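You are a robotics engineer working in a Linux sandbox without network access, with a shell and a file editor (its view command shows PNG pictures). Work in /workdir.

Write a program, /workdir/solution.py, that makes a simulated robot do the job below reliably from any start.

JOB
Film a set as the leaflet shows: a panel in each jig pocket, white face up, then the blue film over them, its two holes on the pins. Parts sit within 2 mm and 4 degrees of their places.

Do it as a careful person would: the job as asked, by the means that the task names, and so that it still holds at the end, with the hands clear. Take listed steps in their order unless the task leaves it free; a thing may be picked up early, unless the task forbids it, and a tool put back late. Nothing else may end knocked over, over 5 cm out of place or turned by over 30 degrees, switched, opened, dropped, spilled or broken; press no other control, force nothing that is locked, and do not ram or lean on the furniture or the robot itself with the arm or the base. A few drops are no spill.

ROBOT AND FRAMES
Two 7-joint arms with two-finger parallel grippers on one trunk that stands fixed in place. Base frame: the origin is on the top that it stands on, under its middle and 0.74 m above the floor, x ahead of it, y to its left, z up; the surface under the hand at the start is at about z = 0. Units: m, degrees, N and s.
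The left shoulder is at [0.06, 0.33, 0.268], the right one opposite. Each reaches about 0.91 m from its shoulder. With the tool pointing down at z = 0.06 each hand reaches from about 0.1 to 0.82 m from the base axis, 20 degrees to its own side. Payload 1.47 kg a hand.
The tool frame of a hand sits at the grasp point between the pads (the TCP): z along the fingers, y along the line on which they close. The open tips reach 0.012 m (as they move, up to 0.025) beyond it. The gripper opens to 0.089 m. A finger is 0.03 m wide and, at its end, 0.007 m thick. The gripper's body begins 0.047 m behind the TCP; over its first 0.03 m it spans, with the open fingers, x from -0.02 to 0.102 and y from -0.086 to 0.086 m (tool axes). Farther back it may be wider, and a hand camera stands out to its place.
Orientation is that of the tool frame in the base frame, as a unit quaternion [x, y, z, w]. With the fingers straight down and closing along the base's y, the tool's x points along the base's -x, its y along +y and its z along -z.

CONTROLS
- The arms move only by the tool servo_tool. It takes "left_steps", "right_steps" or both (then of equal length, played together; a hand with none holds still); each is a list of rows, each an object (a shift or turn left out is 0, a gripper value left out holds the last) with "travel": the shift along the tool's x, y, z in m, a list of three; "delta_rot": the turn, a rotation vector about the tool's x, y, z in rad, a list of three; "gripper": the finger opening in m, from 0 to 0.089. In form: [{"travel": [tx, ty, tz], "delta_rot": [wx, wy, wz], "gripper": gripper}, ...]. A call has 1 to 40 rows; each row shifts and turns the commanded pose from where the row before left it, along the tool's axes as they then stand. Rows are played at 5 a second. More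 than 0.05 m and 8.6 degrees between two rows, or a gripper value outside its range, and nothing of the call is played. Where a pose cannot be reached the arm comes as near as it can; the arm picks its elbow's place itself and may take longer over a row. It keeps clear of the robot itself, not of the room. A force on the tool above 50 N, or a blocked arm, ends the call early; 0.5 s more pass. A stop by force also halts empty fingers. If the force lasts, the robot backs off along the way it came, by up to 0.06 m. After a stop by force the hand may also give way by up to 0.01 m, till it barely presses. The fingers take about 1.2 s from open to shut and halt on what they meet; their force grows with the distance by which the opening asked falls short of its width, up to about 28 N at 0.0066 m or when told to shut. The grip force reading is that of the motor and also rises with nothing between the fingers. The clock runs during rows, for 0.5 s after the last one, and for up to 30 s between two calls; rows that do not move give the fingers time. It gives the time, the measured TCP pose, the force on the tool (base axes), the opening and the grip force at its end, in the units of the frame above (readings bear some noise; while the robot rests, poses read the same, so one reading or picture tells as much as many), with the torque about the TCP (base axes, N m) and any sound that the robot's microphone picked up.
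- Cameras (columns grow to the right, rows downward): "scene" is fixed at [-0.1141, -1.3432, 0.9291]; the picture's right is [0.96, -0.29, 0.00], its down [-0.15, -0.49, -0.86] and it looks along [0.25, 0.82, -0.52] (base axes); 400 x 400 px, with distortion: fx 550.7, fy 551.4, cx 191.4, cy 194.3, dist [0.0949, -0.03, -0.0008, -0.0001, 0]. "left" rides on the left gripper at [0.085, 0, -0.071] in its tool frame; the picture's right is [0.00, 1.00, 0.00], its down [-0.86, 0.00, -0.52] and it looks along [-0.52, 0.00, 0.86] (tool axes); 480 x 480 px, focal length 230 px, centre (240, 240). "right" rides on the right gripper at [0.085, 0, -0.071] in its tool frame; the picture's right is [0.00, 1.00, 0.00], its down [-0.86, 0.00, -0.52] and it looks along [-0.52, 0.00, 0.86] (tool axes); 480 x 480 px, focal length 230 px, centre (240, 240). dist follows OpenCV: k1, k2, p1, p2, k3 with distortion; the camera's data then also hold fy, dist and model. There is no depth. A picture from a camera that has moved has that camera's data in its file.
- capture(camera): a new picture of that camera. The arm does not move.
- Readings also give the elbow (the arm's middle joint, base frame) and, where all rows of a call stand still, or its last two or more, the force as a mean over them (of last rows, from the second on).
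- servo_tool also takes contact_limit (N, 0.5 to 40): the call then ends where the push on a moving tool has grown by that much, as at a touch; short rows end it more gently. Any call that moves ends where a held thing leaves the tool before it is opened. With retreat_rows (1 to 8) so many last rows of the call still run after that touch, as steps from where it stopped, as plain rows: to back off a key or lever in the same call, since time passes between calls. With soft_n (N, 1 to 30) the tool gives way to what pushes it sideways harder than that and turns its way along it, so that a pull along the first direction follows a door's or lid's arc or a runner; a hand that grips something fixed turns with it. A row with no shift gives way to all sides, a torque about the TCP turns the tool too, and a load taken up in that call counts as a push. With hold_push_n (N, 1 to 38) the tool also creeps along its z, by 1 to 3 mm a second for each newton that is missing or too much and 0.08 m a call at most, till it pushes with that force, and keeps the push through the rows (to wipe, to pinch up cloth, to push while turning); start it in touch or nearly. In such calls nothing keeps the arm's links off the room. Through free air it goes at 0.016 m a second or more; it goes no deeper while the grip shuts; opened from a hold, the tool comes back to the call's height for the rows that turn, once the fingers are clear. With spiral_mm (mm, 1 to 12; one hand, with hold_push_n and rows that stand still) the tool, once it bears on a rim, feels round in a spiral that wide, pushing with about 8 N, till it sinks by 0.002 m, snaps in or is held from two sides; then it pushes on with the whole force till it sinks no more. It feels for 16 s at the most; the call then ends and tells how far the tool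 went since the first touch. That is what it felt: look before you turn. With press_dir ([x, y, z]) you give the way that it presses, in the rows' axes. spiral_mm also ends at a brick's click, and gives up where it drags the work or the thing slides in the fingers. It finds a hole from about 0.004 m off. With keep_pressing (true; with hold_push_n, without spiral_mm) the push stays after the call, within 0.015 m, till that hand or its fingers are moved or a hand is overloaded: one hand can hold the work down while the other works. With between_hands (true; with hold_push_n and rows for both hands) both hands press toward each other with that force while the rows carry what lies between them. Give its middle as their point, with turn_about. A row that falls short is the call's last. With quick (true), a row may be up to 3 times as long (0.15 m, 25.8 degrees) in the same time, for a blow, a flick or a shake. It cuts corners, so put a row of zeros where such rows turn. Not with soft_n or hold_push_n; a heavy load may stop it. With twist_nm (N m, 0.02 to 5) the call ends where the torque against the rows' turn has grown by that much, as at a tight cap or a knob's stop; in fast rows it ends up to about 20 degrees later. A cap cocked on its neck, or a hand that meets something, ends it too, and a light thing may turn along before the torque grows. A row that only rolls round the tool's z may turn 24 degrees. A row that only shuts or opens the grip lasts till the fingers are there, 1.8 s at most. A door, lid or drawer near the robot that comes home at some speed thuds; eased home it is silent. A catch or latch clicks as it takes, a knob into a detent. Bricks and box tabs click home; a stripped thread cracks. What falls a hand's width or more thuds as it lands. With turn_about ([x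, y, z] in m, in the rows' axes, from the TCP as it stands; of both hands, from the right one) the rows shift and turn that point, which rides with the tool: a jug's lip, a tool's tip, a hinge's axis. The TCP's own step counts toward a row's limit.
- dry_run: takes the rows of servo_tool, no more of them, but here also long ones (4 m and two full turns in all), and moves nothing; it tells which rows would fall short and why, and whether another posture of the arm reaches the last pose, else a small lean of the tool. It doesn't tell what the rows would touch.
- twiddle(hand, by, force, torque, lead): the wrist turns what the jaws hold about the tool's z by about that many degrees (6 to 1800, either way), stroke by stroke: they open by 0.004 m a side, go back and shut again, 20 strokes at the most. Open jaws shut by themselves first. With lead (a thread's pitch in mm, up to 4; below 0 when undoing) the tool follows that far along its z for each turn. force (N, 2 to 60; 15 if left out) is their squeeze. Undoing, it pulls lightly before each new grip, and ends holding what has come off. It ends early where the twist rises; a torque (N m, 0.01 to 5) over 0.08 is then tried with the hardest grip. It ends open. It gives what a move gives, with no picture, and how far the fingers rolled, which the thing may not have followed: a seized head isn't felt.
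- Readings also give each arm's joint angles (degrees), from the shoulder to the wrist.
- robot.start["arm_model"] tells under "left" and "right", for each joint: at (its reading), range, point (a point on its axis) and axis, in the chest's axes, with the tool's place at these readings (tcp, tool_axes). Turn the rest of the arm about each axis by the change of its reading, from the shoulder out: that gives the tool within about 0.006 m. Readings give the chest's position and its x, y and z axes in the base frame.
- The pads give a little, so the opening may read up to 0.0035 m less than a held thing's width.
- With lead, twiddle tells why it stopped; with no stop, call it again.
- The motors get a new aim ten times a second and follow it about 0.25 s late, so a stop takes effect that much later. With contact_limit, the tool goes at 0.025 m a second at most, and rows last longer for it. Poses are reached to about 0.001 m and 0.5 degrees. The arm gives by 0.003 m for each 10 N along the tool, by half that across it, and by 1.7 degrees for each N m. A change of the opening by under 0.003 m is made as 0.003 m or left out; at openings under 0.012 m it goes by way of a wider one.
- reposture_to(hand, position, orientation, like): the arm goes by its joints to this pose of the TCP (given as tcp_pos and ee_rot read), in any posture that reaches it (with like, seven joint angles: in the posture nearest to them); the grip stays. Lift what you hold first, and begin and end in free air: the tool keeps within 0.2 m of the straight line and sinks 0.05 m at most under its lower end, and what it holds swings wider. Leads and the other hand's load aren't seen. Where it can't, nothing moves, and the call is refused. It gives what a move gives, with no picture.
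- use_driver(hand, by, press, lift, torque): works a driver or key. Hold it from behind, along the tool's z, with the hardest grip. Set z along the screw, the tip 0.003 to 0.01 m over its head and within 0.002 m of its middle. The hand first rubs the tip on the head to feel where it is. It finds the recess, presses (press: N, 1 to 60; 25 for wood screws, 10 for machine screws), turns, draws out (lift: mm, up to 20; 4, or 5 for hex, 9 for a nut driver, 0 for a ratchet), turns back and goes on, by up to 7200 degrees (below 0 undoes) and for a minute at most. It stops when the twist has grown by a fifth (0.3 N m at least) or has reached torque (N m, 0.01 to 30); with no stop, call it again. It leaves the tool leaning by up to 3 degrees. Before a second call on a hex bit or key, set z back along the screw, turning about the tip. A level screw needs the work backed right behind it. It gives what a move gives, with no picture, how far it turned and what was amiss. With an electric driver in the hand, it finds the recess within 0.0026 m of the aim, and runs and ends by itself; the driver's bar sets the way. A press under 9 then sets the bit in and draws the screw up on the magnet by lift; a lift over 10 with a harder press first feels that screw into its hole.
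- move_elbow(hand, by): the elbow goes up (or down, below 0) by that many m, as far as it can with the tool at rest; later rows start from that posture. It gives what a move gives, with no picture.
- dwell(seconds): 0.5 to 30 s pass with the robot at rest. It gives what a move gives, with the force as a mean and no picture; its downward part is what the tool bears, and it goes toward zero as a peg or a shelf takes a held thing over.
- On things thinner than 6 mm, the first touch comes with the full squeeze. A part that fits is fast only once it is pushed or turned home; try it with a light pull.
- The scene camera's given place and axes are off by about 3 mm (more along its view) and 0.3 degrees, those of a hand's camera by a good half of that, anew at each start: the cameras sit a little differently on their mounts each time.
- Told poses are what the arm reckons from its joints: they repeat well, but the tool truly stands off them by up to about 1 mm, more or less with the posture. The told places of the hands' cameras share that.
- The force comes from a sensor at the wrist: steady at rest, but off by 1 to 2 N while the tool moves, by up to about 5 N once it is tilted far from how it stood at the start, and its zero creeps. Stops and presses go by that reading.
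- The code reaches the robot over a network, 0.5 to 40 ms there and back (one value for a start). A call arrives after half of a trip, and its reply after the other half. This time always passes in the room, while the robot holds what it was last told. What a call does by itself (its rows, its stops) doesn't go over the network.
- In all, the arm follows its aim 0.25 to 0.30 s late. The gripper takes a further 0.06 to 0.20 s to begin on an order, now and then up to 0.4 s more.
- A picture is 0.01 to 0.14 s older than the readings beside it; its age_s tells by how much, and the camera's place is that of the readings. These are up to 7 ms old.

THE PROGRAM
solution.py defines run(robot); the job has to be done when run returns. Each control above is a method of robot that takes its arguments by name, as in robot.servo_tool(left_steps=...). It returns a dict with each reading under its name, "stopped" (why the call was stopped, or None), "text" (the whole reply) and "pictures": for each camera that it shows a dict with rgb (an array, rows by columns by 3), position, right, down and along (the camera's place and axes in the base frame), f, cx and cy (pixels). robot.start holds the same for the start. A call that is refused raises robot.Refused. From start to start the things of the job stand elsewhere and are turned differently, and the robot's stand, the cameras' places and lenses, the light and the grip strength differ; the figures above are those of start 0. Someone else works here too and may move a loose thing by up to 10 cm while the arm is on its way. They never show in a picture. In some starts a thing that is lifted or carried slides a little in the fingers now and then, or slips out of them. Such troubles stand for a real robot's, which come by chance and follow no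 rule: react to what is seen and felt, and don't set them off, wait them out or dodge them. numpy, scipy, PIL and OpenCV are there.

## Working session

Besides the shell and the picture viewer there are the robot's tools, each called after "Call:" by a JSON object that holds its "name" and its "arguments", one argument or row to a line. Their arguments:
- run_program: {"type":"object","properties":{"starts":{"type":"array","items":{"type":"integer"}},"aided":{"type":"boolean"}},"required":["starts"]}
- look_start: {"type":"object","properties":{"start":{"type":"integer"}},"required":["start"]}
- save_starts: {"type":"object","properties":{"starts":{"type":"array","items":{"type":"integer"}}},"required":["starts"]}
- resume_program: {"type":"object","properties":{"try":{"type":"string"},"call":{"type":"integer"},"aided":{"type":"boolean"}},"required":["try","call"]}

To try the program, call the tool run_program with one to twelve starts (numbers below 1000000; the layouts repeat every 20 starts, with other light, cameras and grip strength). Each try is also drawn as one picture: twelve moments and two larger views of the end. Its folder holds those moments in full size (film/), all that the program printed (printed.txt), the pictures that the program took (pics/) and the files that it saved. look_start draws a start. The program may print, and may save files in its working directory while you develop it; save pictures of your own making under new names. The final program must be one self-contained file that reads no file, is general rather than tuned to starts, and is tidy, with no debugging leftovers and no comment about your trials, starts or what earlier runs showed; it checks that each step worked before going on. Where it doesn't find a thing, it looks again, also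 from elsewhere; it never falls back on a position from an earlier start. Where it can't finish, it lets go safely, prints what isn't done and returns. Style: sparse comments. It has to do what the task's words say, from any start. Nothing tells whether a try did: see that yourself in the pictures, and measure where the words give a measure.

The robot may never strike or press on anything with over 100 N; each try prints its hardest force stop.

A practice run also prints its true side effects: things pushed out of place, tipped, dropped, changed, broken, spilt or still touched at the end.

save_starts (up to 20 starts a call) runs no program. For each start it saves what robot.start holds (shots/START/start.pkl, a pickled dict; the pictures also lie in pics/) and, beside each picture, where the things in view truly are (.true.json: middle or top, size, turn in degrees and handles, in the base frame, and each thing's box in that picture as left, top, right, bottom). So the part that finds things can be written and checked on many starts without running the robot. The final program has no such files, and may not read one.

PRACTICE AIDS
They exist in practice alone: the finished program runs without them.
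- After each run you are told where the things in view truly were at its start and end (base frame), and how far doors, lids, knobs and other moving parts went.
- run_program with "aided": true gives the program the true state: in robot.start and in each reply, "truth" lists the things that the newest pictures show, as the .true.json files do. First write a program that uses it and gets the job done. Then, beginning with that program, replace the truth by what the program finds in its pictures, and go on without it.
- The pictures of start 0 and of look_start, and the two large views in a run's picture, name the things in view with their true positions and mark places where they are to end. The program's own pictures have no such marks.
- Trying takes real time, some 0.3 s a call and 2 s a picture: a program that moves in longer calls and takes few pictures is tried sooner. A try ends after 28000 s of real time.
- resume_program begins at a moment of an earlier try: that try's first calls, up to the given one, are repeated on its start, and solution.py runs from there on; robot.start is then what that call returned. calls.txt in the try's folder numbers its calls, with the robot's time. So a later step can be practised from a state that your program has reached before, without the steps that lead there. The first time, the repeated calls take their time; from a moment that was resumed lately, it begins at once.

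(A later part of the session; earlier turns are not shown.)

Call:
{"name": "run_program", "arguments": {
  "starts": [139]
}}

```text
start 139: the program ran to its end; ended at 547 s after 355 calls; force stops 0; side effects: none; picture: runs/113_start139/film.png
truly, at the start (base frame, m): framed light panel middle [0.328, 0.244, 0.014], turned -88.0 degrees; framed light panel middle [0.317, 0.149, 0.014], turned -90.0 degrees; framed light panel middle [0.249, 0.252, 0.014], turned -92.0 degrees; framed light panel middle [0.261, 0.154, 0.014], turned -93.0 degrees; framed light panel middle [0.186, 0.246, 0.014], turned -93.0 degrees; framed light panel middle [0.176, 0.148, 0.014], turned -82.0 degrees; blue tabbed film middle [-0.013, -0.539, 0.013], turned -34.0 degrees; filming leaflet middle [0.488, -0.019, 0.133], turned -86.0 degrees
truly, at the end (base frame, m): framed light panel middle [0.25, -0.117, 0.014], turned -90.0 degrees; framed light panel middle [0.306, -0.023, 0.014], turned -90.0 degrees; framed light panel middle [0.306, -0.117, 0.017], turned -90.0 degrees; framed light panel middle [0.194, -0.024, 0.014], turned -90.0 degrees; framed light panel middle [0.25, -0.024, 0.014], turned -90.0 degrees; blue tabbed film middle [-0.013, -0.539, 0.013], turned -34.0 degrees
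  [short] right [ 250.21 -116.48   63.26] 234.6 1.0 stopped in row 4 (right hand): the held thing left the tool; the commanded pose is now the [-80.3, -17.6, 145.2, 133.7, 55.8, 21.0, -72.3]
  LOST
  [short] right [262.26 216.66 329.8 ] 4.1 0.6  [-80.1, -7.7, 144.8, 99.1, 14.9, 57.8, -31.9]
  [short] right [177.22 195.98 309.9 ] 8.7 3.8 (row 25: the arm would meet the other arm; short by 0.009 m and 4.0 degrees) [46.1, 54.9, 82.1, 50.3, -51.1, 125.9, -161.6]
Not done: the panels are not all seated and the film is not on the pins (1 of the pockets could not be filled).
```

```bash
cd /workdir && grep -v "\[view\]" runs/113_start139/log.txt | grep -E "short|LOST|REPO|film|end |laid|lay|check|ring|lift" | cut -c1-150 | head -90
```

```text
film 0.02 [ 100. -588.    5.  -90.] None
film 0.78 [  -8. -536.    5.   58.] [ -11.39 -537.48    2.33   56.1 ]
  [short] right [ 250.21 -116.48   63.26] 234.6 1.0 stopped in row 4 (right hand): the held thing left the tool; the commanded pose is now the [-80.3,
  LOST
  [short] right [262.26 216.66 329.8 ] 4.1 0.6  [-80.1, -7.7, 144.8, 99.1, 14.9, 57.8, -31.9]
  [short] right [177.22 195.98 309.9 ] 8.7 3.8 (row 25: the arm would meet the other arm; short by 0.009 m and 4.0 degrees) [46.1, 54.9, 82.1, 50.3, -
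  [short] right [187.26 246.33  63.  ] 253.5 3.9 (row 1: the arm would meet the other arm; short by 0.036 m and 1.0 degrees) [46.0, 54.9, 82.2, 50.5, 
  [short] right [ 220. -530.  330.] 4.4 0.3  [-128.2, 87.7, 145.0, 129.7, -45.6, 127.0, -71.6]
  REPOSTURE right [-128.2, 87.7, 145.0, 129.7, -45.6, 127.0, -71.6]
  REPOSTURED right [31.9, -73.7, -37.2, 131.9, -38.9, 112.4, -87.3]
  [short] right [186.15 246.39 309.55] 64.2 13.8 (row 14: the arm would meet the other arm; short by 0.009 m and 2.0 degrees) [-17.1, -45.0, 84.2, 110
  [short] right [186.15 246.39  63.  ] 255.8 13.9 (row 1: the arm would meet the robot's body; short by 0.037 m and 2.0 degrees) [-17.0, -44.9, 84.1, 
  REPOSTURE right [29.0, -71.9, -37.1, 132.4, -37.8, 110.3, -89.2]
  REPOSTURED right [32.0, -73.7, -37.2, 131.9, -38.9, 112.4, -87.3]
  [short] right [188.7  245.74  63.  ] 104.3 0.2 (row 5: the arm would meet the other arm; short by 0.029 m and 0.0 degrees) [38.5, 45.7, 36.1, 77.4, 
  REPOSTURE right [-35.7, -44.6, -10.2, 136.7, -6.9, 87.5, -132.5]
  REPOSTURED right [31.9, -73.8, -37.2, 131.9, -39.0, 112.3, -87.3]
  [short] right [187.42 245.45  63.  ] 262.7 0.4 (row 1: the arm would meet the other arm; short by 0.035 m and 0.0 degrees) [-36.3, -45.4, 83.1, 95.5
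  REPOSTURE right [-34.1, -45.0, -11.0, 136.7, -7.6, 87.8, -131.7]
  REPOSTURED right [32.1, -73.8, -37.3, 131.9, -39.0, 112.5, -87.1]
```

```bash
cd /workdir && ls && wc -l parts/*.py && tail -c 5000 runs/113_start139/log.txt
```

```text
build.sh
clean.py
dev.py
drop.py
final_a.py
final_b.py
final_c.py
final_d.py
j.py
job_a.py
job_d.py
job_e1.py
job_e2.py
job_e3.py
job_e4.py
job_f1.py
job_f2.py
job_f3.py
job_f4.py
job_f5.py
job_f6.py
job_g1.py
job_g2.py
job_g3.py
job_h1.py
job_h2.py
job_h3.py
job_h4.py
job_h5.py
job_k1.py
job_k10.py
job_k2.py
job_k3.py
job_k4.py
job_k5.py
job_k6.py
job_k7.py
job_k8.py
job_k9.py
job_m1.py
job_m2.py
job_r1.py
job_r2.py
job_v.py
job_x.py
last.py
lib.py
lib_old.py
log.txt
ls.sh
mk.sh
mont.py
param.txt
parts
parts_056
parts_060
parts_063
parts_096
parts_105
parts_old_041
pics
pm.py
runs
sheet_of.py
shots
solution.py
start0
t1.py
t10.py
t11.py
t12.py
t13.py
t14.py
t15.py
t16.py
t17.py
t18.py
t19.py
t2.py
t20.py
t21.py
t22.py
t23.py
t24.py
t25.py
t26.py
t27.py
t28.py
t29.py
t3.py
t30.py
t4.py
t5.py
t6.py
t7.py
t8.py
t9.py
v
vm.py
   29 parts/base0.py
  149 parts/film.py
  148 parts/jig.py
  238 parts/motion.py
  215 parts/panels.py
   34 parts/rec.py
   91 parts/setup.py
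  398 parts/sheet.py
  149 parts/view.py
 1451 total
245.32  16.23  -2.92   0.45  -0.46]
  REPOSTURE right [29.0, -71.9, -37.1, 132.4, -37.8, 110.3, -89.2]
  REPOSTURED right [32.0, -73.7, -37.2, 131.9, -38.9, 112.4, -87.3]
  [view] v051_right_survey t=301
  [view] v052_left_survey t=309
  [view] v053_left_survey t=312
  [view] v054_left_survey t=314
  [view] v055_left_survey t=316
  [view] v056_left_survey t=318
seated [np.True_, np.True_, np.True_, np.True_, False, False] [array([187., 246.,  15.,  -3.])]
choose [187. 246.  15.  -3.] Grip(hand='right', yaw=0, pitch=45, width=0.077, cost=6) [31.9, 14.6, 8.4, 8.0, 8.6, 19.9, 12.5, 47.6, 7.5, 9.5]
  [short] right [188.7  245.74  63.  ] 104.3 0.2 (row 5: the arm would meet the other arm; short by 0.029 m and 0.0 degrees) [38.5, 45.7, 36.1, 77.4, 17.4, 79.7, -113.9]
  [view] v057_right_take t=332
panel [187.48 245.8   15.    -2.6 ] -> [185.77 246.14  15.44  -2.76   0.15  -0.33]
  REPOSTURE right [-35.7, -44.6, -10.2, 136.7, -6.9, 87.5, -132.5]
  REPOSTURED right [31.9, -73.8, -37.2, 131.9, -39.0, 112.3, -87.3]
  [view] v058_right_survey t=345
  [view] v059_left_survey t=353
  [view] v060_left_survey t=355
  [view] v061_left_survey t=357
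  [view] v062_left_survey t=360
  [view] v063_left_survey t=362
seated [np.True_, np.True_, np.True_, np.True_, False, False] [array([187., 246.,  15.,  -3.])]
choose [187. 246.  15.  -3.] Grip(hand='right', yaw=-90, pitch=20, width=0.038, cost=3) [31.9, 14.6, 8.4, 8.0, 8.6, 19.9, 12.5, 47.6, 10.5, 9.5]
  [short] right [187.42 245.45  63.  ] 262.7 0.4 (row 1: the arm would meet the other arm; short by 0.035 m and 0.0 degrees) [-36.3, -45.4, 83.1, 95.5, 58.5, 76.4, -43.7]
  [view] v064_right_take t=375
panel [187.43 245.69  15.    -2.6 ] -> [185.83 245.59  16.18  -3.11   0.21   2.2 ]
  REPOSTURE right [-34.1, -45.0, -11.0, 136.7, -7.6, 87.8, -131.7]
  REPOSTURED right [32.1, -73.8, -37.3, 131.9, -39.0, 112.5, -87.1]
  [view] v065_right_survey t=387
  [view] v066_left_survey t=395
  [view] v067_left_survey t=397
  [view] v068_left_survey t=399
  [view] v069_left_survey t=401
  [view] v070_left_survey t=403
seated [np.True_, False, np.True_, np.True_, False, False] [array([ 307., -118.,   15.,    0.]), array([187., 246.,  15.,  -3.])]
choose [ 307. -118.   15.    0.] Grip(hand='right', yaw=-90, pitch=20, width=0.038, cost=3) [5.1, 5.6, 8.0, 3.1, 4.1, 5.1, 11.1, 11.1, 6.1, 7.4]
  [view] v071_right_take t=414
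panel [ 306.51 -117.75   15.      0.  ] -> [ 305.78 -116.98   18.4     0.38   -0.06   -0.44]
  down [-0.38 -0.29 -0.52] [0.1 0.3 0.1]
  [view] v072_right_seat t=422
  held [ -6.76   0.51  20.11  90.82  -1.43 159.12] off [ 0.27 -0.18] [ 0.3   1.69 -1.  ] jig [249.57 -70.29   0.59   0.05]
  [view] v073_right_seat t=423
  held [ -6.66   0.54  20.23  90.29  -0.22 159.63] off [0.09 0.08] [ 0.01 -1.3   0.42] jig [249.49 -70.18   0.44   0.06]
  touch [ 1.1  -0.61  3.84]
  [view] v074_right_sees_seated t=427
  placed (array([-0.04, -0.49,  2.96]), array([ 0.02,  1.34, -0.6 ])) True
choose [187. 246.  15.  -3.] Grip(hand='left', yaw=-90, pitch=40, width=0.038, cost=2) [32.0, 14.9, 8.4, 11.1, 8.7, 20.0, 12.6, 47.8, 10.6, 9.5]
  [view] v075_left_take t=446
panel [187.   245.98  15.    -2.73] -> [186.64 246.55  16.16  -2.84   0.82   0.33]
  down [ 0.02 -0.19  0.64] [ 0.3 -0.2  0.4]
  [view] v076_left_seat t=455
  held [ -8.91   0.37  19.66  89.43   0.2  141.34] off [-0.25 -0.05] [ 0.26 -0.42  1.44] jig [250.43 -69.55  -0.61   0.05]
  [view] v077_left_seat t=456
  no fit in hand
  [view] v078_left_seat t=457
  no fit in hand
  [view] v079_left_seat t=457
  no fit in hand
  touch [-0.28 -0.18  3.08]
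  [view] v080_left_sees_seated t=462
  placed None False
  [view] v081_left_sees_seated t=463
  placed None False
  [view] v082_right_survey t=475
  [view] v083_left_survey t=483
  [view] v084_left_survey t=485
  [view] v085_left_survey t=488
  [view] v086_left_survey t=490
  [view] v087_left_survey t=493
seated [np.True_, np.True_, np.True_, np.True_, False, False] [array([194., -25.,  18.,   0.])]
choose [194. -25.  18.   0.] Grip(hand='right', yaw=-90, pitch=20, width=0.038, cost=3) [5.0, 5.5, 7.0, 3.0, 4.0, 5.0, 11.0, 11.0, 6.0, 6.0]
  [view] v088_right_take t=505
panel [194.13 -24.55  17.99   0.26   1.46  -2.36] -> [193.47 -24.85  14.23  -0.21   0.86  -0.73]
  down [0.03 0.79 0.05] [ 0.4 -0.2 -0.3]
  [view] v089_right_seat t=513
  held [ -8.01   0.48  19.64  89.89   0.03 159.37] off [0.57 0.86] [ 0.32 -0.19 -0.52] jig [250.17 -70.99  -0.24   0.14]
  [view] v090_right_seat t=514
  held [ -7.51   0.37  19.5   89.93   0.35 159.52] off [-0.04 -0.47] [ 0.32 -0.09 -0.12] jig [249.67 -70.6    0.27   0.07]
  touch [ 0.1  -0.35 -0.26]
  [view] v091_right_sees_seated t=520
  placed (array([ 0.13, -0.24,  0.65]), array([-0.06,  0.01, -0.28])) True
  [view] v092_right_survey t=522
  [view] v093_left_survey t=530
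  [view] v094_left_survey t=532
  [view] v095_left_survey t=534
  [view] v096_left_survey t=537
  [view] v097_left_survey t=540
seated [np.True_, np.True_, np.True_, np.True_, np.True_, False] []
```

```bash
cd /workdir && cat parts/panels.py
```

```text
Grip = namedtuple('Grip', 'hand yaw pitch width cost')
# Tilted, so that only the fingers' corners dip: they fit the gap in a pocket's side.
SIDE_GRIPS = [Grip(hand, yaw, pitch, PANEL_WIDTH, cost)
              for hand, yaw, pitch, cost in (('left', 90, 20, 0), ('left', -90, 20, 0.5), ('left', -90, 40, 2),
                                             ('right', -90, 20, 3), ('right', 90, 20, 4), ('right', 90, 40, 5))]
# Only for fetching a panel from a place that no side grip reaches.
END_GRIPS = [Grip(hand, yaw, 45, PANEL_LENGTH, 6) for hand in SIDE for yaw in (0, 180)]


def grip_on(panel, grip):
    rot = attitude(panel) * down(grip.yaw, grip.pitch)
    corner = place(panel, turn(grip.yaw).apply([0.00024 * (45 - grip.pitch), 0, -0.0065]))
    return corner - rot.apply([-0.015, 0, tip_reach(grip.width)]), rot


def tool_for(pose, held):
    rot = attitude(pose) * attitude(held).inv()
    return pose[:3] - rot.apply(held[:3]), rot


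def sits_in(panel, jig, pocket, slack=1.0):
    if panel is None:
        return False
    off = attitude(jig).inv().apply(panel[:3] - place(jig, pocket))
    errors = np.abs([*off[:2], wrap(panel[3] - jig[3], 180), *panel[4:]])
    return (errors < slack * np.array([0.0012, 0.0013, 1.2, 2.0, 1.3])).all()


class Panels:
    """Puts a panel into each pocket, the far row first."""

    def __init__(self, arms, jig):
        self.arms, self.jig = arms, jig
        self.seated = [False] * len(POCKETS)
        self.misses = []

    def fill(self):
        """Ends with all panels seen seated. True if there was any to put in."""
        loose = []
        for turns in range(24):
            loose = loose or self.survey()
            if all(self.seated):
                return turns > 0
            if not loose:
                break
            index = self.seated.index(False)
            pocket = np.append(place(self.jig, POCKETS[index]), self.jig[3])
            pick, grip = self.choose(loose, pocket)
            panel = loose.pop(pick)
            held = self.take(panel, grip)
            if held is None:
                self.misses.append((panel, grip))
            elif grip in END_GRIPS:
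                lean = attitude(panel[:4]) * turn(grip.yaw)
                self.set_down(grip, held, np.append(panel[:3] + lean.apply([0.08, 0, 0]), panel[3]))
            elif self.carry(grip, held, pocket):
                self.seated[index] = self.seat(grip, held, POCKETS[index])
            else:
                self.misses += [(panel, grip)] * self.holds(grip)
                self.set_down(grip, held, panel[:4])
            if not self.seated[index] or all(self.seated):
                loose = []
        raise Unfinished(f'{self.seated.count(False)} of the pockets could not be filled')

    def choose(self, loose, pocket):
        """Which panel to take for a pocket, and how. Those lying on the jig come first."""
        def cost(panel, grip):
            ends = [panel[:4]] + [pocket] * (grip in SIDE_GRIPS)
            missed = sum(other == grip and np.linalg.norm(where[:2] - panel[:2]) < 0.02 for where, other in self.misses)
            strain = sum(self.arms.strain(grip.hand, *grip_on(pose, grip)) for pose in ends)
            return grip.cost + 3 * missed + strain + 5 * self.arms.dazzled[grip.hand]

        def order(pick):
            distance = np.linalg.norm((loose[pick][:2] - pocket[:2]) * [2, 1])
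            return distance + (grips[pick] in END_GRIPS) - 2 * self.on_jig(loose[pick])

        grips = [min(SIDE_GRIPS + END_GRIPS, key=lambda grip: cost(panel, grip)) for panel in loose]
        pick = min(range(len(loose)), key=order)
        log('choose', mm(loose[pick][:4]).round(), grips[pick], [round(float(cost(loose[pick], g)), 1) for g in SIDE_GRIPS + END_GRIPS])
        return pick, grips[pick]

    def on_jig(self, panel):
        return np.abs(panel[:2] - self.jig[:2]).max() < 0.15

    def survey(self):
        """Checks that the seated panels are still in, and gives the poses of the others."""
        arms = self.arms
        hand = min(SIDE, key=arms.dazzled.get)
        arms.make_room(hand, down(SIDE[hand] * 90), 0.08)
        view = arms.look_down(hand, self.jig, 0.21, SIDE[hand] * 90, 10)
        jig = self.seen_jig(view)
        fits = [fit_panel(view, np.append(place(jig, pocket), jig[3])) for pocket in POCKETS]
        self.seated = [done and sits_in(fit, jig, pocket, 2.2) for done, fit, pocket in zip(self.seated, fits, POCKETS)]
        taken = [fit for fit, done in zip(fits, self.seated) if done]
        loose = []

        def note(panels):
            for panel in panels:
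                if panel is not None and all(np.linalg.norm(panel[:2] - other[:2]) > 0.015 for other in taken + loose):
                    loose.append(panel)

        note(fits + spot_panels(view, jig, (0.14, 0.16)))
        for offset, yaw in (((0, 0.26), 90), ((0, 0.12), 45), ((0, 0.38), 90), ((-0.1, 0.1), 135), ((0, -0.12), 90)):
            if len(taken) + len(loose) >= len(POCKETS):
                break
            spot = self.jig[:2] + offset
            arms.park('right')
            found = spot_panels(arms.look_down('left', spot, 0.39, yaw), spot, (0.24, 0.24))
            note(panel for panel in found if hand == 'left' or not self.on_jig(panel))
        log('seated', self.seated, [mm(p[:4]).round() for p in loose])
        return loose

    def seen_jig(self, view, hidden=None):
        fit = fit_jig(view, self.jig, hidden=hidden)
        return fit if fit is not None and np.linalg.norm(fit[:2] - self.jig[:2]) < 0.003 else self.jig

    def holds(self, grip):
        return bool(abs(self.arms.opening(grip.hand) - grip.width) < 0.0025 and self.arms.squeezes(grip.hand))

    def let_go(self, grip):
        self.arms.grip({grip.hand: grip.width + 0.009})
        self.arms.shift(grip.hand, UP * 0.028, 0.015)

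    def take(self, panel, grip):
        """Lifts a panel. Gives its pose in the tool's frame, or None."""
        arms, hand = self.arms, grip.hand
        arms.make_room(hand, grip_on(panel, grip)[1], 0.06)
        if abs(arms.opening(hand) - grip.width - 0.009) > 0.003:
            arms.grip({hand: grip.width + 0.009})
        for _ in range(3):
            position, rot = grip_on(panel[:4], grip)
            position[2] = max(position[2], 0.037) + 0.026
            if arms.aim[hand][0][2] > 0.12:
                arms.swing(hand, within_reach(hand, np.append(position[:2], arms.aim[hand][0][2]), rot), rot)
            arms.go(hand, position, rot)
            view = arms.look(hand)
            close = [p for p in spot_panels(view, panel, (0.07, 0.08)) if np.linalg.norm(p[:2] - panel[:2]) < 0.025]
            fits = (fit_panel(view, guess, firm=0.05) for guess in [panel] + close)
            fit = next((fit for fit in fits if fit is not None), None)
            log('panel', mm(panel), '->', mm(fit))
            if fit is None or not arms.reached(hand, position):
                return None
            fit[3] = panel[3] + wrap(fit[3] - panel[3], 180)
            steady = np.linalg.norm(fit[:3] - panel[:3]) < 0.007 and abs(fit[3] - panel[3]) < 5
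            panel = fit if np.abs(fit[4:]).max() > 2.5 else fit[:4]
            if steady:
                break
        position, rot = grip_on(panel, grip)
        arms.go(hand, position + UP * 0.011, rot)
        if arms.reached(hand, position + UP * 0.011):
            arms.go(hand, position, rot, 0.001, contact_limit=2.5)
        log('  down', mm(arms.pose(hand)[0] - position), arms.force(hand))
        if np.linalg.norm(arms.pose(hand)[0] - position) < 0.0055:
            arms.grip({hand: grip.width - 0.004})
        if not self.holds(grip):
            self.let_go(grip)
            return None
        position, rot = arms.pose(hand)
        held = pose_of(rot.inv().apply(panel[:3] - position), rot.inv() * attitude(panel))
        arms.shift(hand, UP * (max(0.042, panel[2] + 0.012) - panel[2]), 0.012)
        return held

    def carry(self, grip, held, pose):
        """Brings the held panel over a pose. True if it got there."""
        position, rot = tool_for(pose, held)
        self.arms.swing(grip.hand, position + UP * 0.027, rot)
        if not self.holds(grip): both('  LOST')
        return self.holds(grip) and self.arms.reached(grip.hand, position + UP * 0.027)

    def set_down(self, grip, held, pose):
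        if self.holds(grip):
            self.carry(grip, held, pose)
        if self.holds(grip):
            self.arms.shift(grip.hand, -UP * 0.045, 0.002, contact_limit=2.0)
        self.let_go(grip)

    def seat(self, grip, held, pocket):
        """Centres the held panel over a pocket, lowers it till it touches and lets go. True if it then sits."""
        arms, jig, hand = self.arms, self.jig, grip.hand
        for height in (0.027, 0.006, 0.006, 0.006):
            position, rot = tool_for(np.append(place(jig, pocket), jig[3]), held)
            if height < 0.01:
                arms.settle({hand: (position + UP * height, rot)}, 0.0005, 4)
            if not self.holds(grip):
                both('  LOST')
                self.let_go(grip)
                return False
            view = arms.look(hand)
            panel = fit_panel(view, pose_of(view.tcp + view.rot.apply(held[:3]), view.rot * attitude(held)), firm=0.3)
            if panel is None:
                both('  no fit in hand')
                continue
            hidden = view.outline(place(panel, box_corners((-0.022, 0.022), (-0.042, 0.042), (0, -0.003))))
            jig = self.seen_jig(view, hidden)
            held = pose_of(view.rot.inv().apply(panel[:3] - view.tcp), view.rot.inv() * attitude(panel))
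            off = panel[:2] - place(jig, pocket)[:2]
            log('  held', mm(held), 'off', mm(off), panel[3:] , 'jig', mm(jig))
            if height < 0.01 and np.abs(off).max() < 0.0007 and abs(panel[3] - jig[3]) < 0.7:
                break
        arms.go(hand, position - UP * 0.003, rot, 0.0005, contact_limit=2.0)
        log('  touch', mm(arms.pose(hand)[0] - position))
        self.let_go(grip)
        if self.sees_seated(hand, pocket):
            return True
        arms.shift(hand, UP * 0.012 + turn(grip.yaw).apply([0.02, 0, 0]))
        return self.sees_seated(hand, pocket)

    def sees_seated(self, hand, pocket):
        view = self.arms.look(hand)
        jig = self.seen_jig(view)
        panel = fit_panel(view, np.append(place(jig, pocket), jig[3]))
        log('  placed', None if panel is None else (mm(panel[:3] - place(jig, pocket)), panel[3:]), sits_in(panel, jig, pocket))
        return sits_in(panel, jig, pocket)
```

```bash
cd /workdir && cat parts/motion.py parts/setup.py
```

```text
SHOULDER = {'left': np.array([0.06, 0.33]), 'right': np.array([0.06, -0.33])}
SIDE = {'left': 1, 'right': -1}
OTHER = {'left': 'right', 'right': 'left'}
SHOULDER_HEIGHT = 0.268
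FLANGE = 0.247  # from the TCP back to the wrist
REACH = 0.68  # from the shoulder to the wrist; much further and the elbow locks
WALL = 0.78
CLEAR = 0.31  # a hand this high passes over everything on the table


class Unfinished(Exception):
    """The job can't be carried on."""


def excess(*terms):
    return sum(max(term, 0) ** 2 for term in terms)


def polar(hand, position):
    dx, dy = position[:2] - SHOULDER[hand]
    return np.hypot(dx, dy), np.degrees(np.arctan2(dy, dx))


def heading(rot):
    across = rot.apply([0, 1, 0])
    return np.degrees(np.arctan2(-across[0], across[1]))


def stretch(hand, position, rot):
    """From the shoulder to the wrist."""
    return position - rot.apply([0, 0, FLANGE]) - [*SHOULDER[hand], SHOULDER_HEIGHT]


def within_reach(hand, position, rot, limit=REACH):
    """The position, drawn towards the shoulder as far as it takes to keep the arm bent."""
    out = stretch(hand, position, rot)
    room = np.sqrt(limit ** 2 - out[..., 2:] ** 2) / np.linalg.norm(out[..., :2], axis=-1, keepdims=True)
    return position - out * [1, 1, 0] * np.maximum(1 - room, 0)


def wrist(hand, position, yaw, near=0.0):
    """About what the last joint reads with the elbow up; past its range the elbow has to swing out."""
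    return near + wrap(SIDE[hand] * (yaw - polar(hand, position)[1]) - 180 - near)


class Arms:
    """Moves the hands in the base frame, keeping track of the pose that each was last told."""

    def __init__(self, robot):
        self.robot, self.state = robot, robot.start
        self.aim = {hand: self.pose(hand) for hand in SIDE}
        self.mount = {hand: np.zeros(3) for hand in SIDE}
        self.dazzled, self.cramped = dict.fromkeys(SIDE, False), dict.fromkeys(SIDE, False)
        self.fence, self.leaflet = 0.3, None

    def keep_off_leaflet(self, jig):
        """The leaflet stands somewhere in a strip behind the jig."""
        self.fence, self.leaflet = jig[0] + 0.03, jig[:2] + [0.14, 0]

    def strain(self, hand, position, rot, near=0.0):
        """How awkward a pose is for the arm, and how close it comes to the columns, the leaflet or the wall."""
        radius = np.linalg.norm(stretch(hand, position, rot))
        parts = position, position + rot.apply(CAMERA_PLACE)
        gap = min(min(excess(self.leaflet[0] - x, abs(y - self.leaflet[1]) - 0.33) ** 0.5, WALL - x)
                  for x, y, _ in parts)
        column = min(polar(owner, p)[0] for owner in SIDE for p in parts)
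        return excess((0.26 - radius) / 0.025, (radius - 0.64) / 0.03, (0.1 - gap) / 0.06, (0.16 - column) / 0.012,
                      (abs(wrist(hand, position, heading(rot), near)) - 170) / 15)

    def reached(self, hand, position):
        return np.linalg.norm(self.pose(hand)[0] - position) < 0.005

    def pose(self, hand):
        return np.array(self.state[hand + '_tcp_pos']), Rot.from_quat(self.state[hand + '_ee_rot'])

    def force(self, hand):
        return np.array(self.state[hand + '_force'])

    def opening(self, hand):
        return self.state[hand + '_gripper_width']

    def squeezes(self, hand):
        return self.state[hand + '_gripper_force'] > 4

    def look(self, hand):
        picture = self.robot.capture(camera=hand)['pictures'][hand]
        return View(picture, self.pose(hand), self.opening(hand), self.mount[hand])

    def look_down(self, hand, spot, height, yaw, pitch=0):
        """A picture from that height which has the spot well clear of the fingers."""
        rot = down(yaw, pitch)
        ray = rot.apply(np.array([0, -0.3, 1]) @ CAMERA_AXES)
        position = np.array([spot[0], spot[1], 0]) + ray * height / ray[2] - rot.apply(CAMERA_PLACE)
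        self.swing(hand, within_reach(hand, position, rot), rot)
        return self.look(hand)

    def rows(self, hand, path):
        rows, (position, rot) = [], self.aim[hand]
        for next_position, next_rot in path:
            rows.append({'travel': rot.inv().apply(next_position - position).tolist(),
                         'delta_rot': (rot.inv() * next_rot).as_rotvec().tolist()})
            position, rot = next_position, next_rot
        return rows

    def play(self, paths, **options):
        """Follows a list of close poses for one hand or both. False if it was stopped or fell far short."""
        for first in range(0, len(next(iter(paths.values()))), 40):
            parts = {hand: path[first:first + 40] for hand, path in paths.items()}
            steps = {hand + '_steps': self.rows(hand, part) for hand, part in parts.items()}
            self.state = self.robot.servo_tool(**steps, **options)
            for hand, part in parts.items():
                self.update_aim(hand, *part[-1])
            if self.state['stopped']:
                return False
            short = {hand: True for hand, part in parts.items() if self.strayed(hand, *part[-1])}
            if short:
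                self.cramped.update(short)
                return False
        return True

    def strayed(self, hand, position, rot):
        now, now_rot = self.pose(hand)
        return np.linalg.norm(now - position) > 0.01 or (now_rot.inv() * rot).magnitude() > 0.05

    def update_aim(self, hand, position, rot):
        now, now_rot = self.pose(hand)
        loaded = np.linalg.norm(self.force(hand)) > 2.5
        if self.state['stopped'] or self.strayed(hand, position, rot) or not (loaded or self.reached(hand, position)):
            self.aim[hand] = now, now_rot
        else:
            gain = 0.0 if loaded else 0.5
            twist = (rot.inv() * now_rot).as_rotvec()
            self.aim[hand] = position + gain * (now - position), rot * Rot.from_rotvec(gain * twist)

    def line(self, goals, step=0.04, **options):
        """Moves one hand or both straight to (position, orientation)."""
        spans = {hand: (np.asarray(position) - self.aim[hand][0], (self.aim[hand][1].inv() * rot).as_rotvec())
                 for hand, (position, rot) in goals.items()}
        count = 1 + max(int(max(np.linalg.norm(shift) / step, np.linalg.norm(spin) / 0.13))
                        for shift, spin in spans.values())
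        return self.play({hand: [(self.aim[hand][0] + shift * t, self.aim[hand][1] * Rot.from_rotvec(spin * t))
                                 for t in np.arange(1, count + 1) / count]
                          for hand, (shift, spin) in spans.items()}, **options)

    def go(self, hand, position, rot, step=0.04, **options):
        return self.line({hand: (position, rot)}, step, **options)

    def shift(self, hand, by, step=0.04, **options):
        return self.go(hand, self.aim[hand][0] + by, self.aim[hand][1], step, **options)

    def rise(self, hand, height):
        position, rot = self.aim[hand]
        if position[2] < height - 0.003:
            self.go(hand, within_reach(hand, np.append(position[:2], height), rot), rot)

    def swing(self, hand, position, rot, step=0.04, near=None):
        """Moves round the shoulder and behind the fence, turning the way that the wrist has room for."""
        start, start_rot = self.aim[hand]
        joint = wrist(hand, start, heading(start_rot), self.state[hand + '_joint angles'][6])
        goal = wrist(hand, position, heading(rot), joint if near is None else near)
        if near is None and abs(goal) > 190:
            goal = wrap(goal)
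        (r0, a0), (r1, a1) = polar(hand, start), polar(hand, position)
        spin = a1 - a0 + SIDE[hand] * (goal - joint)
        lean = (start_rot.inv() * turn(-spin) * rot).as_rotvec()
        t = np.linspace(0, 1, 400)[:, None]
        angle = np.radians(a0 + t * (a1 - a0))
        room = max(self.fence, start[0], position[0]) - SHOULDER[hand][0]
        radius = np.minimum(r0 + t * (r1 - r0), room / np.maximum(np.cos(angle), 0.01))
        points = np.hstack([SHOULDER[hand] + radius * np.hstack([np.cos(angle), np.sin(angle)]),
                            start[2] + t * (position[2] - start[2])])
        rots = Rot.from_rotvec(np.radians(spin) * t * UP) * start_rot * Rot.from_rotvec(lean * t)
        ends = np.linalg.norm(stretch(hand, points, rots)[[0, -1]], axis=1)
        points = within_reach(hand, points, rots, max(REACH, *ends))
        effort = np.maximum(np.linalg.norm(np.diff(points, axis=0), axis=1) / step,
                            (np.radians(abs(spin)) + np.linalg.norm(lean)) / 399 / (3.2 * step)).cumsum()
        count = int(effort[-1]) + 1
        picks = np.minimum(np.searchsorted(effort, effort[-1] * np.arange(1, count + 1) / count) + 1, 399)
        return self.play({hand: [(points[i], rots[i]) for i in picks]})

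    def settle(self, goals, within=0.0004, tries=5):
        """Repeats a move until the joints, which go in small jumps, leave the tools close to their poses."""
        for _ in range(tries):
            self.line(goals)
            if all(np.linalg.norm((self.pose(hand)[0] - goal[0])[:2]) <= within for hand, goal in goals.items()):
                break

    def pull(self, shifts):
        """One small step of a pull that gives way sideways; False if it was stopped."""
        goals = {hand: (self.aim[hand][0] + shift, self.aim[hand][1]) for hand, shift in shifts.items()}
        self.state = self.robot.servo_tool(**{hand + '_steps': self.rows(hand, [goal]) for hand, goal in goals.items()})
        for hand, goal in goals.items():
            self.aim[hand] = self.pose(hand) if self.state['stopped'] else goal
        return not self.state['stopped']

    def grip(self, openings):
        steps = {hand + '_steps': [{'gripper': width}, {}] for hand, width in openings.items()}
        self.state = self.robot.servo_tool(**steps)

    def put_down(self):
        """Lowers whatever is held until it touches, and lets go."""
        self.aim = {hand: self.pose(hand) for hand in SIDE}
        held = [hand for hand in SIDE if self.squeezes(hand)]
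        if held:
            goals = {hand: (np.append(self.aim[hand][0][:2], 0.02), self.aim[hand][1]) for hand in held}
            self.line(goals, 0.005, contact_limit=2.5)
            self.grip({hand: min(self.opening(hand) + 0.015, 0.089) for hand in held})
            for hand in held:
                self.shift(hand, UP * 0.04, 0.015)

    def make_room(self, hand, rot=None, height=CLEAR):
        """Parks the other hand and raises this one, above the leaflet if it has far to turn."""
        far = rot is None or abs(wrap(heading(rot) - heading(self.aim[hand][1]))) > 50
        self.rise(hand, CLEAR if far else height)
        self.park(OTHER[hand])
        if self.cramped[hand]:
            self.park(hand)

    def park(self, hand):
        """Takes a hand out of the other's way. An arm that has fallen short of a pose gets its first posture back."""
        position, rot = np.array([0.22, 0.53 * SIDE[hand], CLEAR + 0.02]), down(SIDE[hand] * 90)
        if np.linalg.norm(self.aim[hand][0] - position) < 0.01 and not self.cramped[hand]:
            return
        self.rise(hand, CLEAR if self.aim[hand][0][0] > self.fence else 0.15)
        self.swing(hand, position, rot)
        with suppress(self.robot.Refused):
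            if self.cramped[hand]:
                log('  REPOSTURE', hand, self.state[hand + '_joint angles'])
                self.state = self.robot.reposture_to(hand=hand, position=position.tolist(),
                                                     orientation=rot.as_quat().tolist(),
                                                     like=list(self.robot.start[hand + '_joint angles']))
                log('  REPOSTURED', hand, self.state[hand + '_joint angles'])
            self.state = self.robot.move_elbow(hand=hand, by=0.3)
        self.aim[hand], self.cramped[hand] = self.pose(hand), False
        if np.linalg.norm(self.aim[hand][0] - position) > 0.1:
            raise Unfinished(f'the {hand} arm is stuck')


def find_jig(arms):
    for spot, yaw in (((0.32, -0.03), 0), ((0.32, -0.15), 45), ((0.32, 0.1), 45)):
        score, jig = spot_jig(arms.look_down('left', spot, 0.42, yaw, 15))
        log('jig', score, mm(jig))
        if score > 0.45:
            return jig
    raise Unfinished('the jig was not found')


def calibrate(arms, hand, jig):
    """Sets a camera's mount from two views of the jig at different turns of the hand, and gives the jig's pose."""
    axes, fits, reaches = [], [], (0.007, 0.004, 0.002)
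    for yaw in (90, 0, 50, 110, -15):
        view = arms.look_down(hand, jig[:2] + [0.02, 0], 0.18, SIDE[hand] * yaw, 15)
        fit = fit_jig(view, jig, reaches)
        if fit is None:
            fit = fit_jig(view, spot_jig(view)[1], reaches)
        log('cal', mm(fit))
        if fit is not None and np.linalg.norm(fit[:2] - jig[:2]) < 0.025:
            arms.dazzled[hand] |= blocks_look_white(view, fit)
            axes.append(view.axes)
            fits.append(fit)
        if len(fits) > 1 and np.ptp(axes, axis=0).max() > 0.5:
            break
    else:
        raise Unfinished('the jig is not clearly seen')
    terms = np.concatenate([np.hstack([np.eye(3)[:, :2], -a.T]) for a in axes])
    solution = np.linalg.lstsq(terms, np.concatenate([fit[:3] for fit in fits]), rcond=None)[0]
    arms.mount[hand] += solution[2:]
    log('mount', mm(solution[2:]), mm(solution[:2]))
    return np.array([*solution[:2], 0, np.mean([fit[3] for fit in fits])])


def find_pin(arms, hand, jig):
    """Where a hand's camera has its pin from the pose in which that hand will hold the film."""
    position, rot = both_tabs(jig + [0, 0, 0.04, 0], SPAN)[hand]
    arms.swing(hand, position + UP * 0.04, rot, near=-150)
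    arms.settle({hand: (position, rot)}, 0.001, 2)
    seen = fit_jig(arms.look(hand), jig)
    log('pin', mm(seen))
    return place(jig if seen is None else seen, HOLE * [1, SIDE[hand], 1])


def prepare(arms):
    """Finds the jig, clears it of the film and measures it with both cameras. Gives the film and the pins' places."""
    for hand in SIDE:
        arms.rise(hand, CLEAR + 0.02)
    for hand in SIDE:
        arms.park(hand)
    jig = find_jig(arms)
    arms.keep_off_leaflet(jig)
    film = Film(arms, jig)
    film.make_ready(panels_in=False)
    pins = {}
    for hand in ('right', 'left'):
        arms.park(OTHER[hand])
        film.jig = calibrate(arms, hand, film.jig)
        pins[hand] = find_pin(arms, hand, film.jig)
    log(pickle.dump((arms.mount, film.jig, pins), open('state.pkl', 'wb')))
    return film, pins


def cover(panels, film, pins):
    """Puts the film on, checking the panels again whenever it has been carried past them."""
    for attempt in range(10):
        moved = film.make_ready(panels_in=True)
        if (moved or attempt) and not film.nearly_on() and panels.fill():
            film.make_ready(panels_in=True)
        if film.lift() and film.lay(pins):
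            return
    raise Unfinished('it could not be brought onto them')


def run(robot):
    arms = Arms(robot)
    missing = 'the panels are not all seated and the film is not on the pins'
    try:
        film, pins = prepare(arms)
        panels = Panels(arms, film.jig)
        panels.fill()
        missing = 'the film is not on the pins'
        cover(panels, film, pins)
        print('Done: six panels are seated and the film lies on both pins.')
    except (Unfinished, robot.Refused, ValueError, cv2.error) as reason:
        print(f'Not done: {missing} ({reason}).')
        arms.put_down()
    for hand in SIDE:
        with suppress(Unfinished, robot.Refused):
            arms.park(hand)
```

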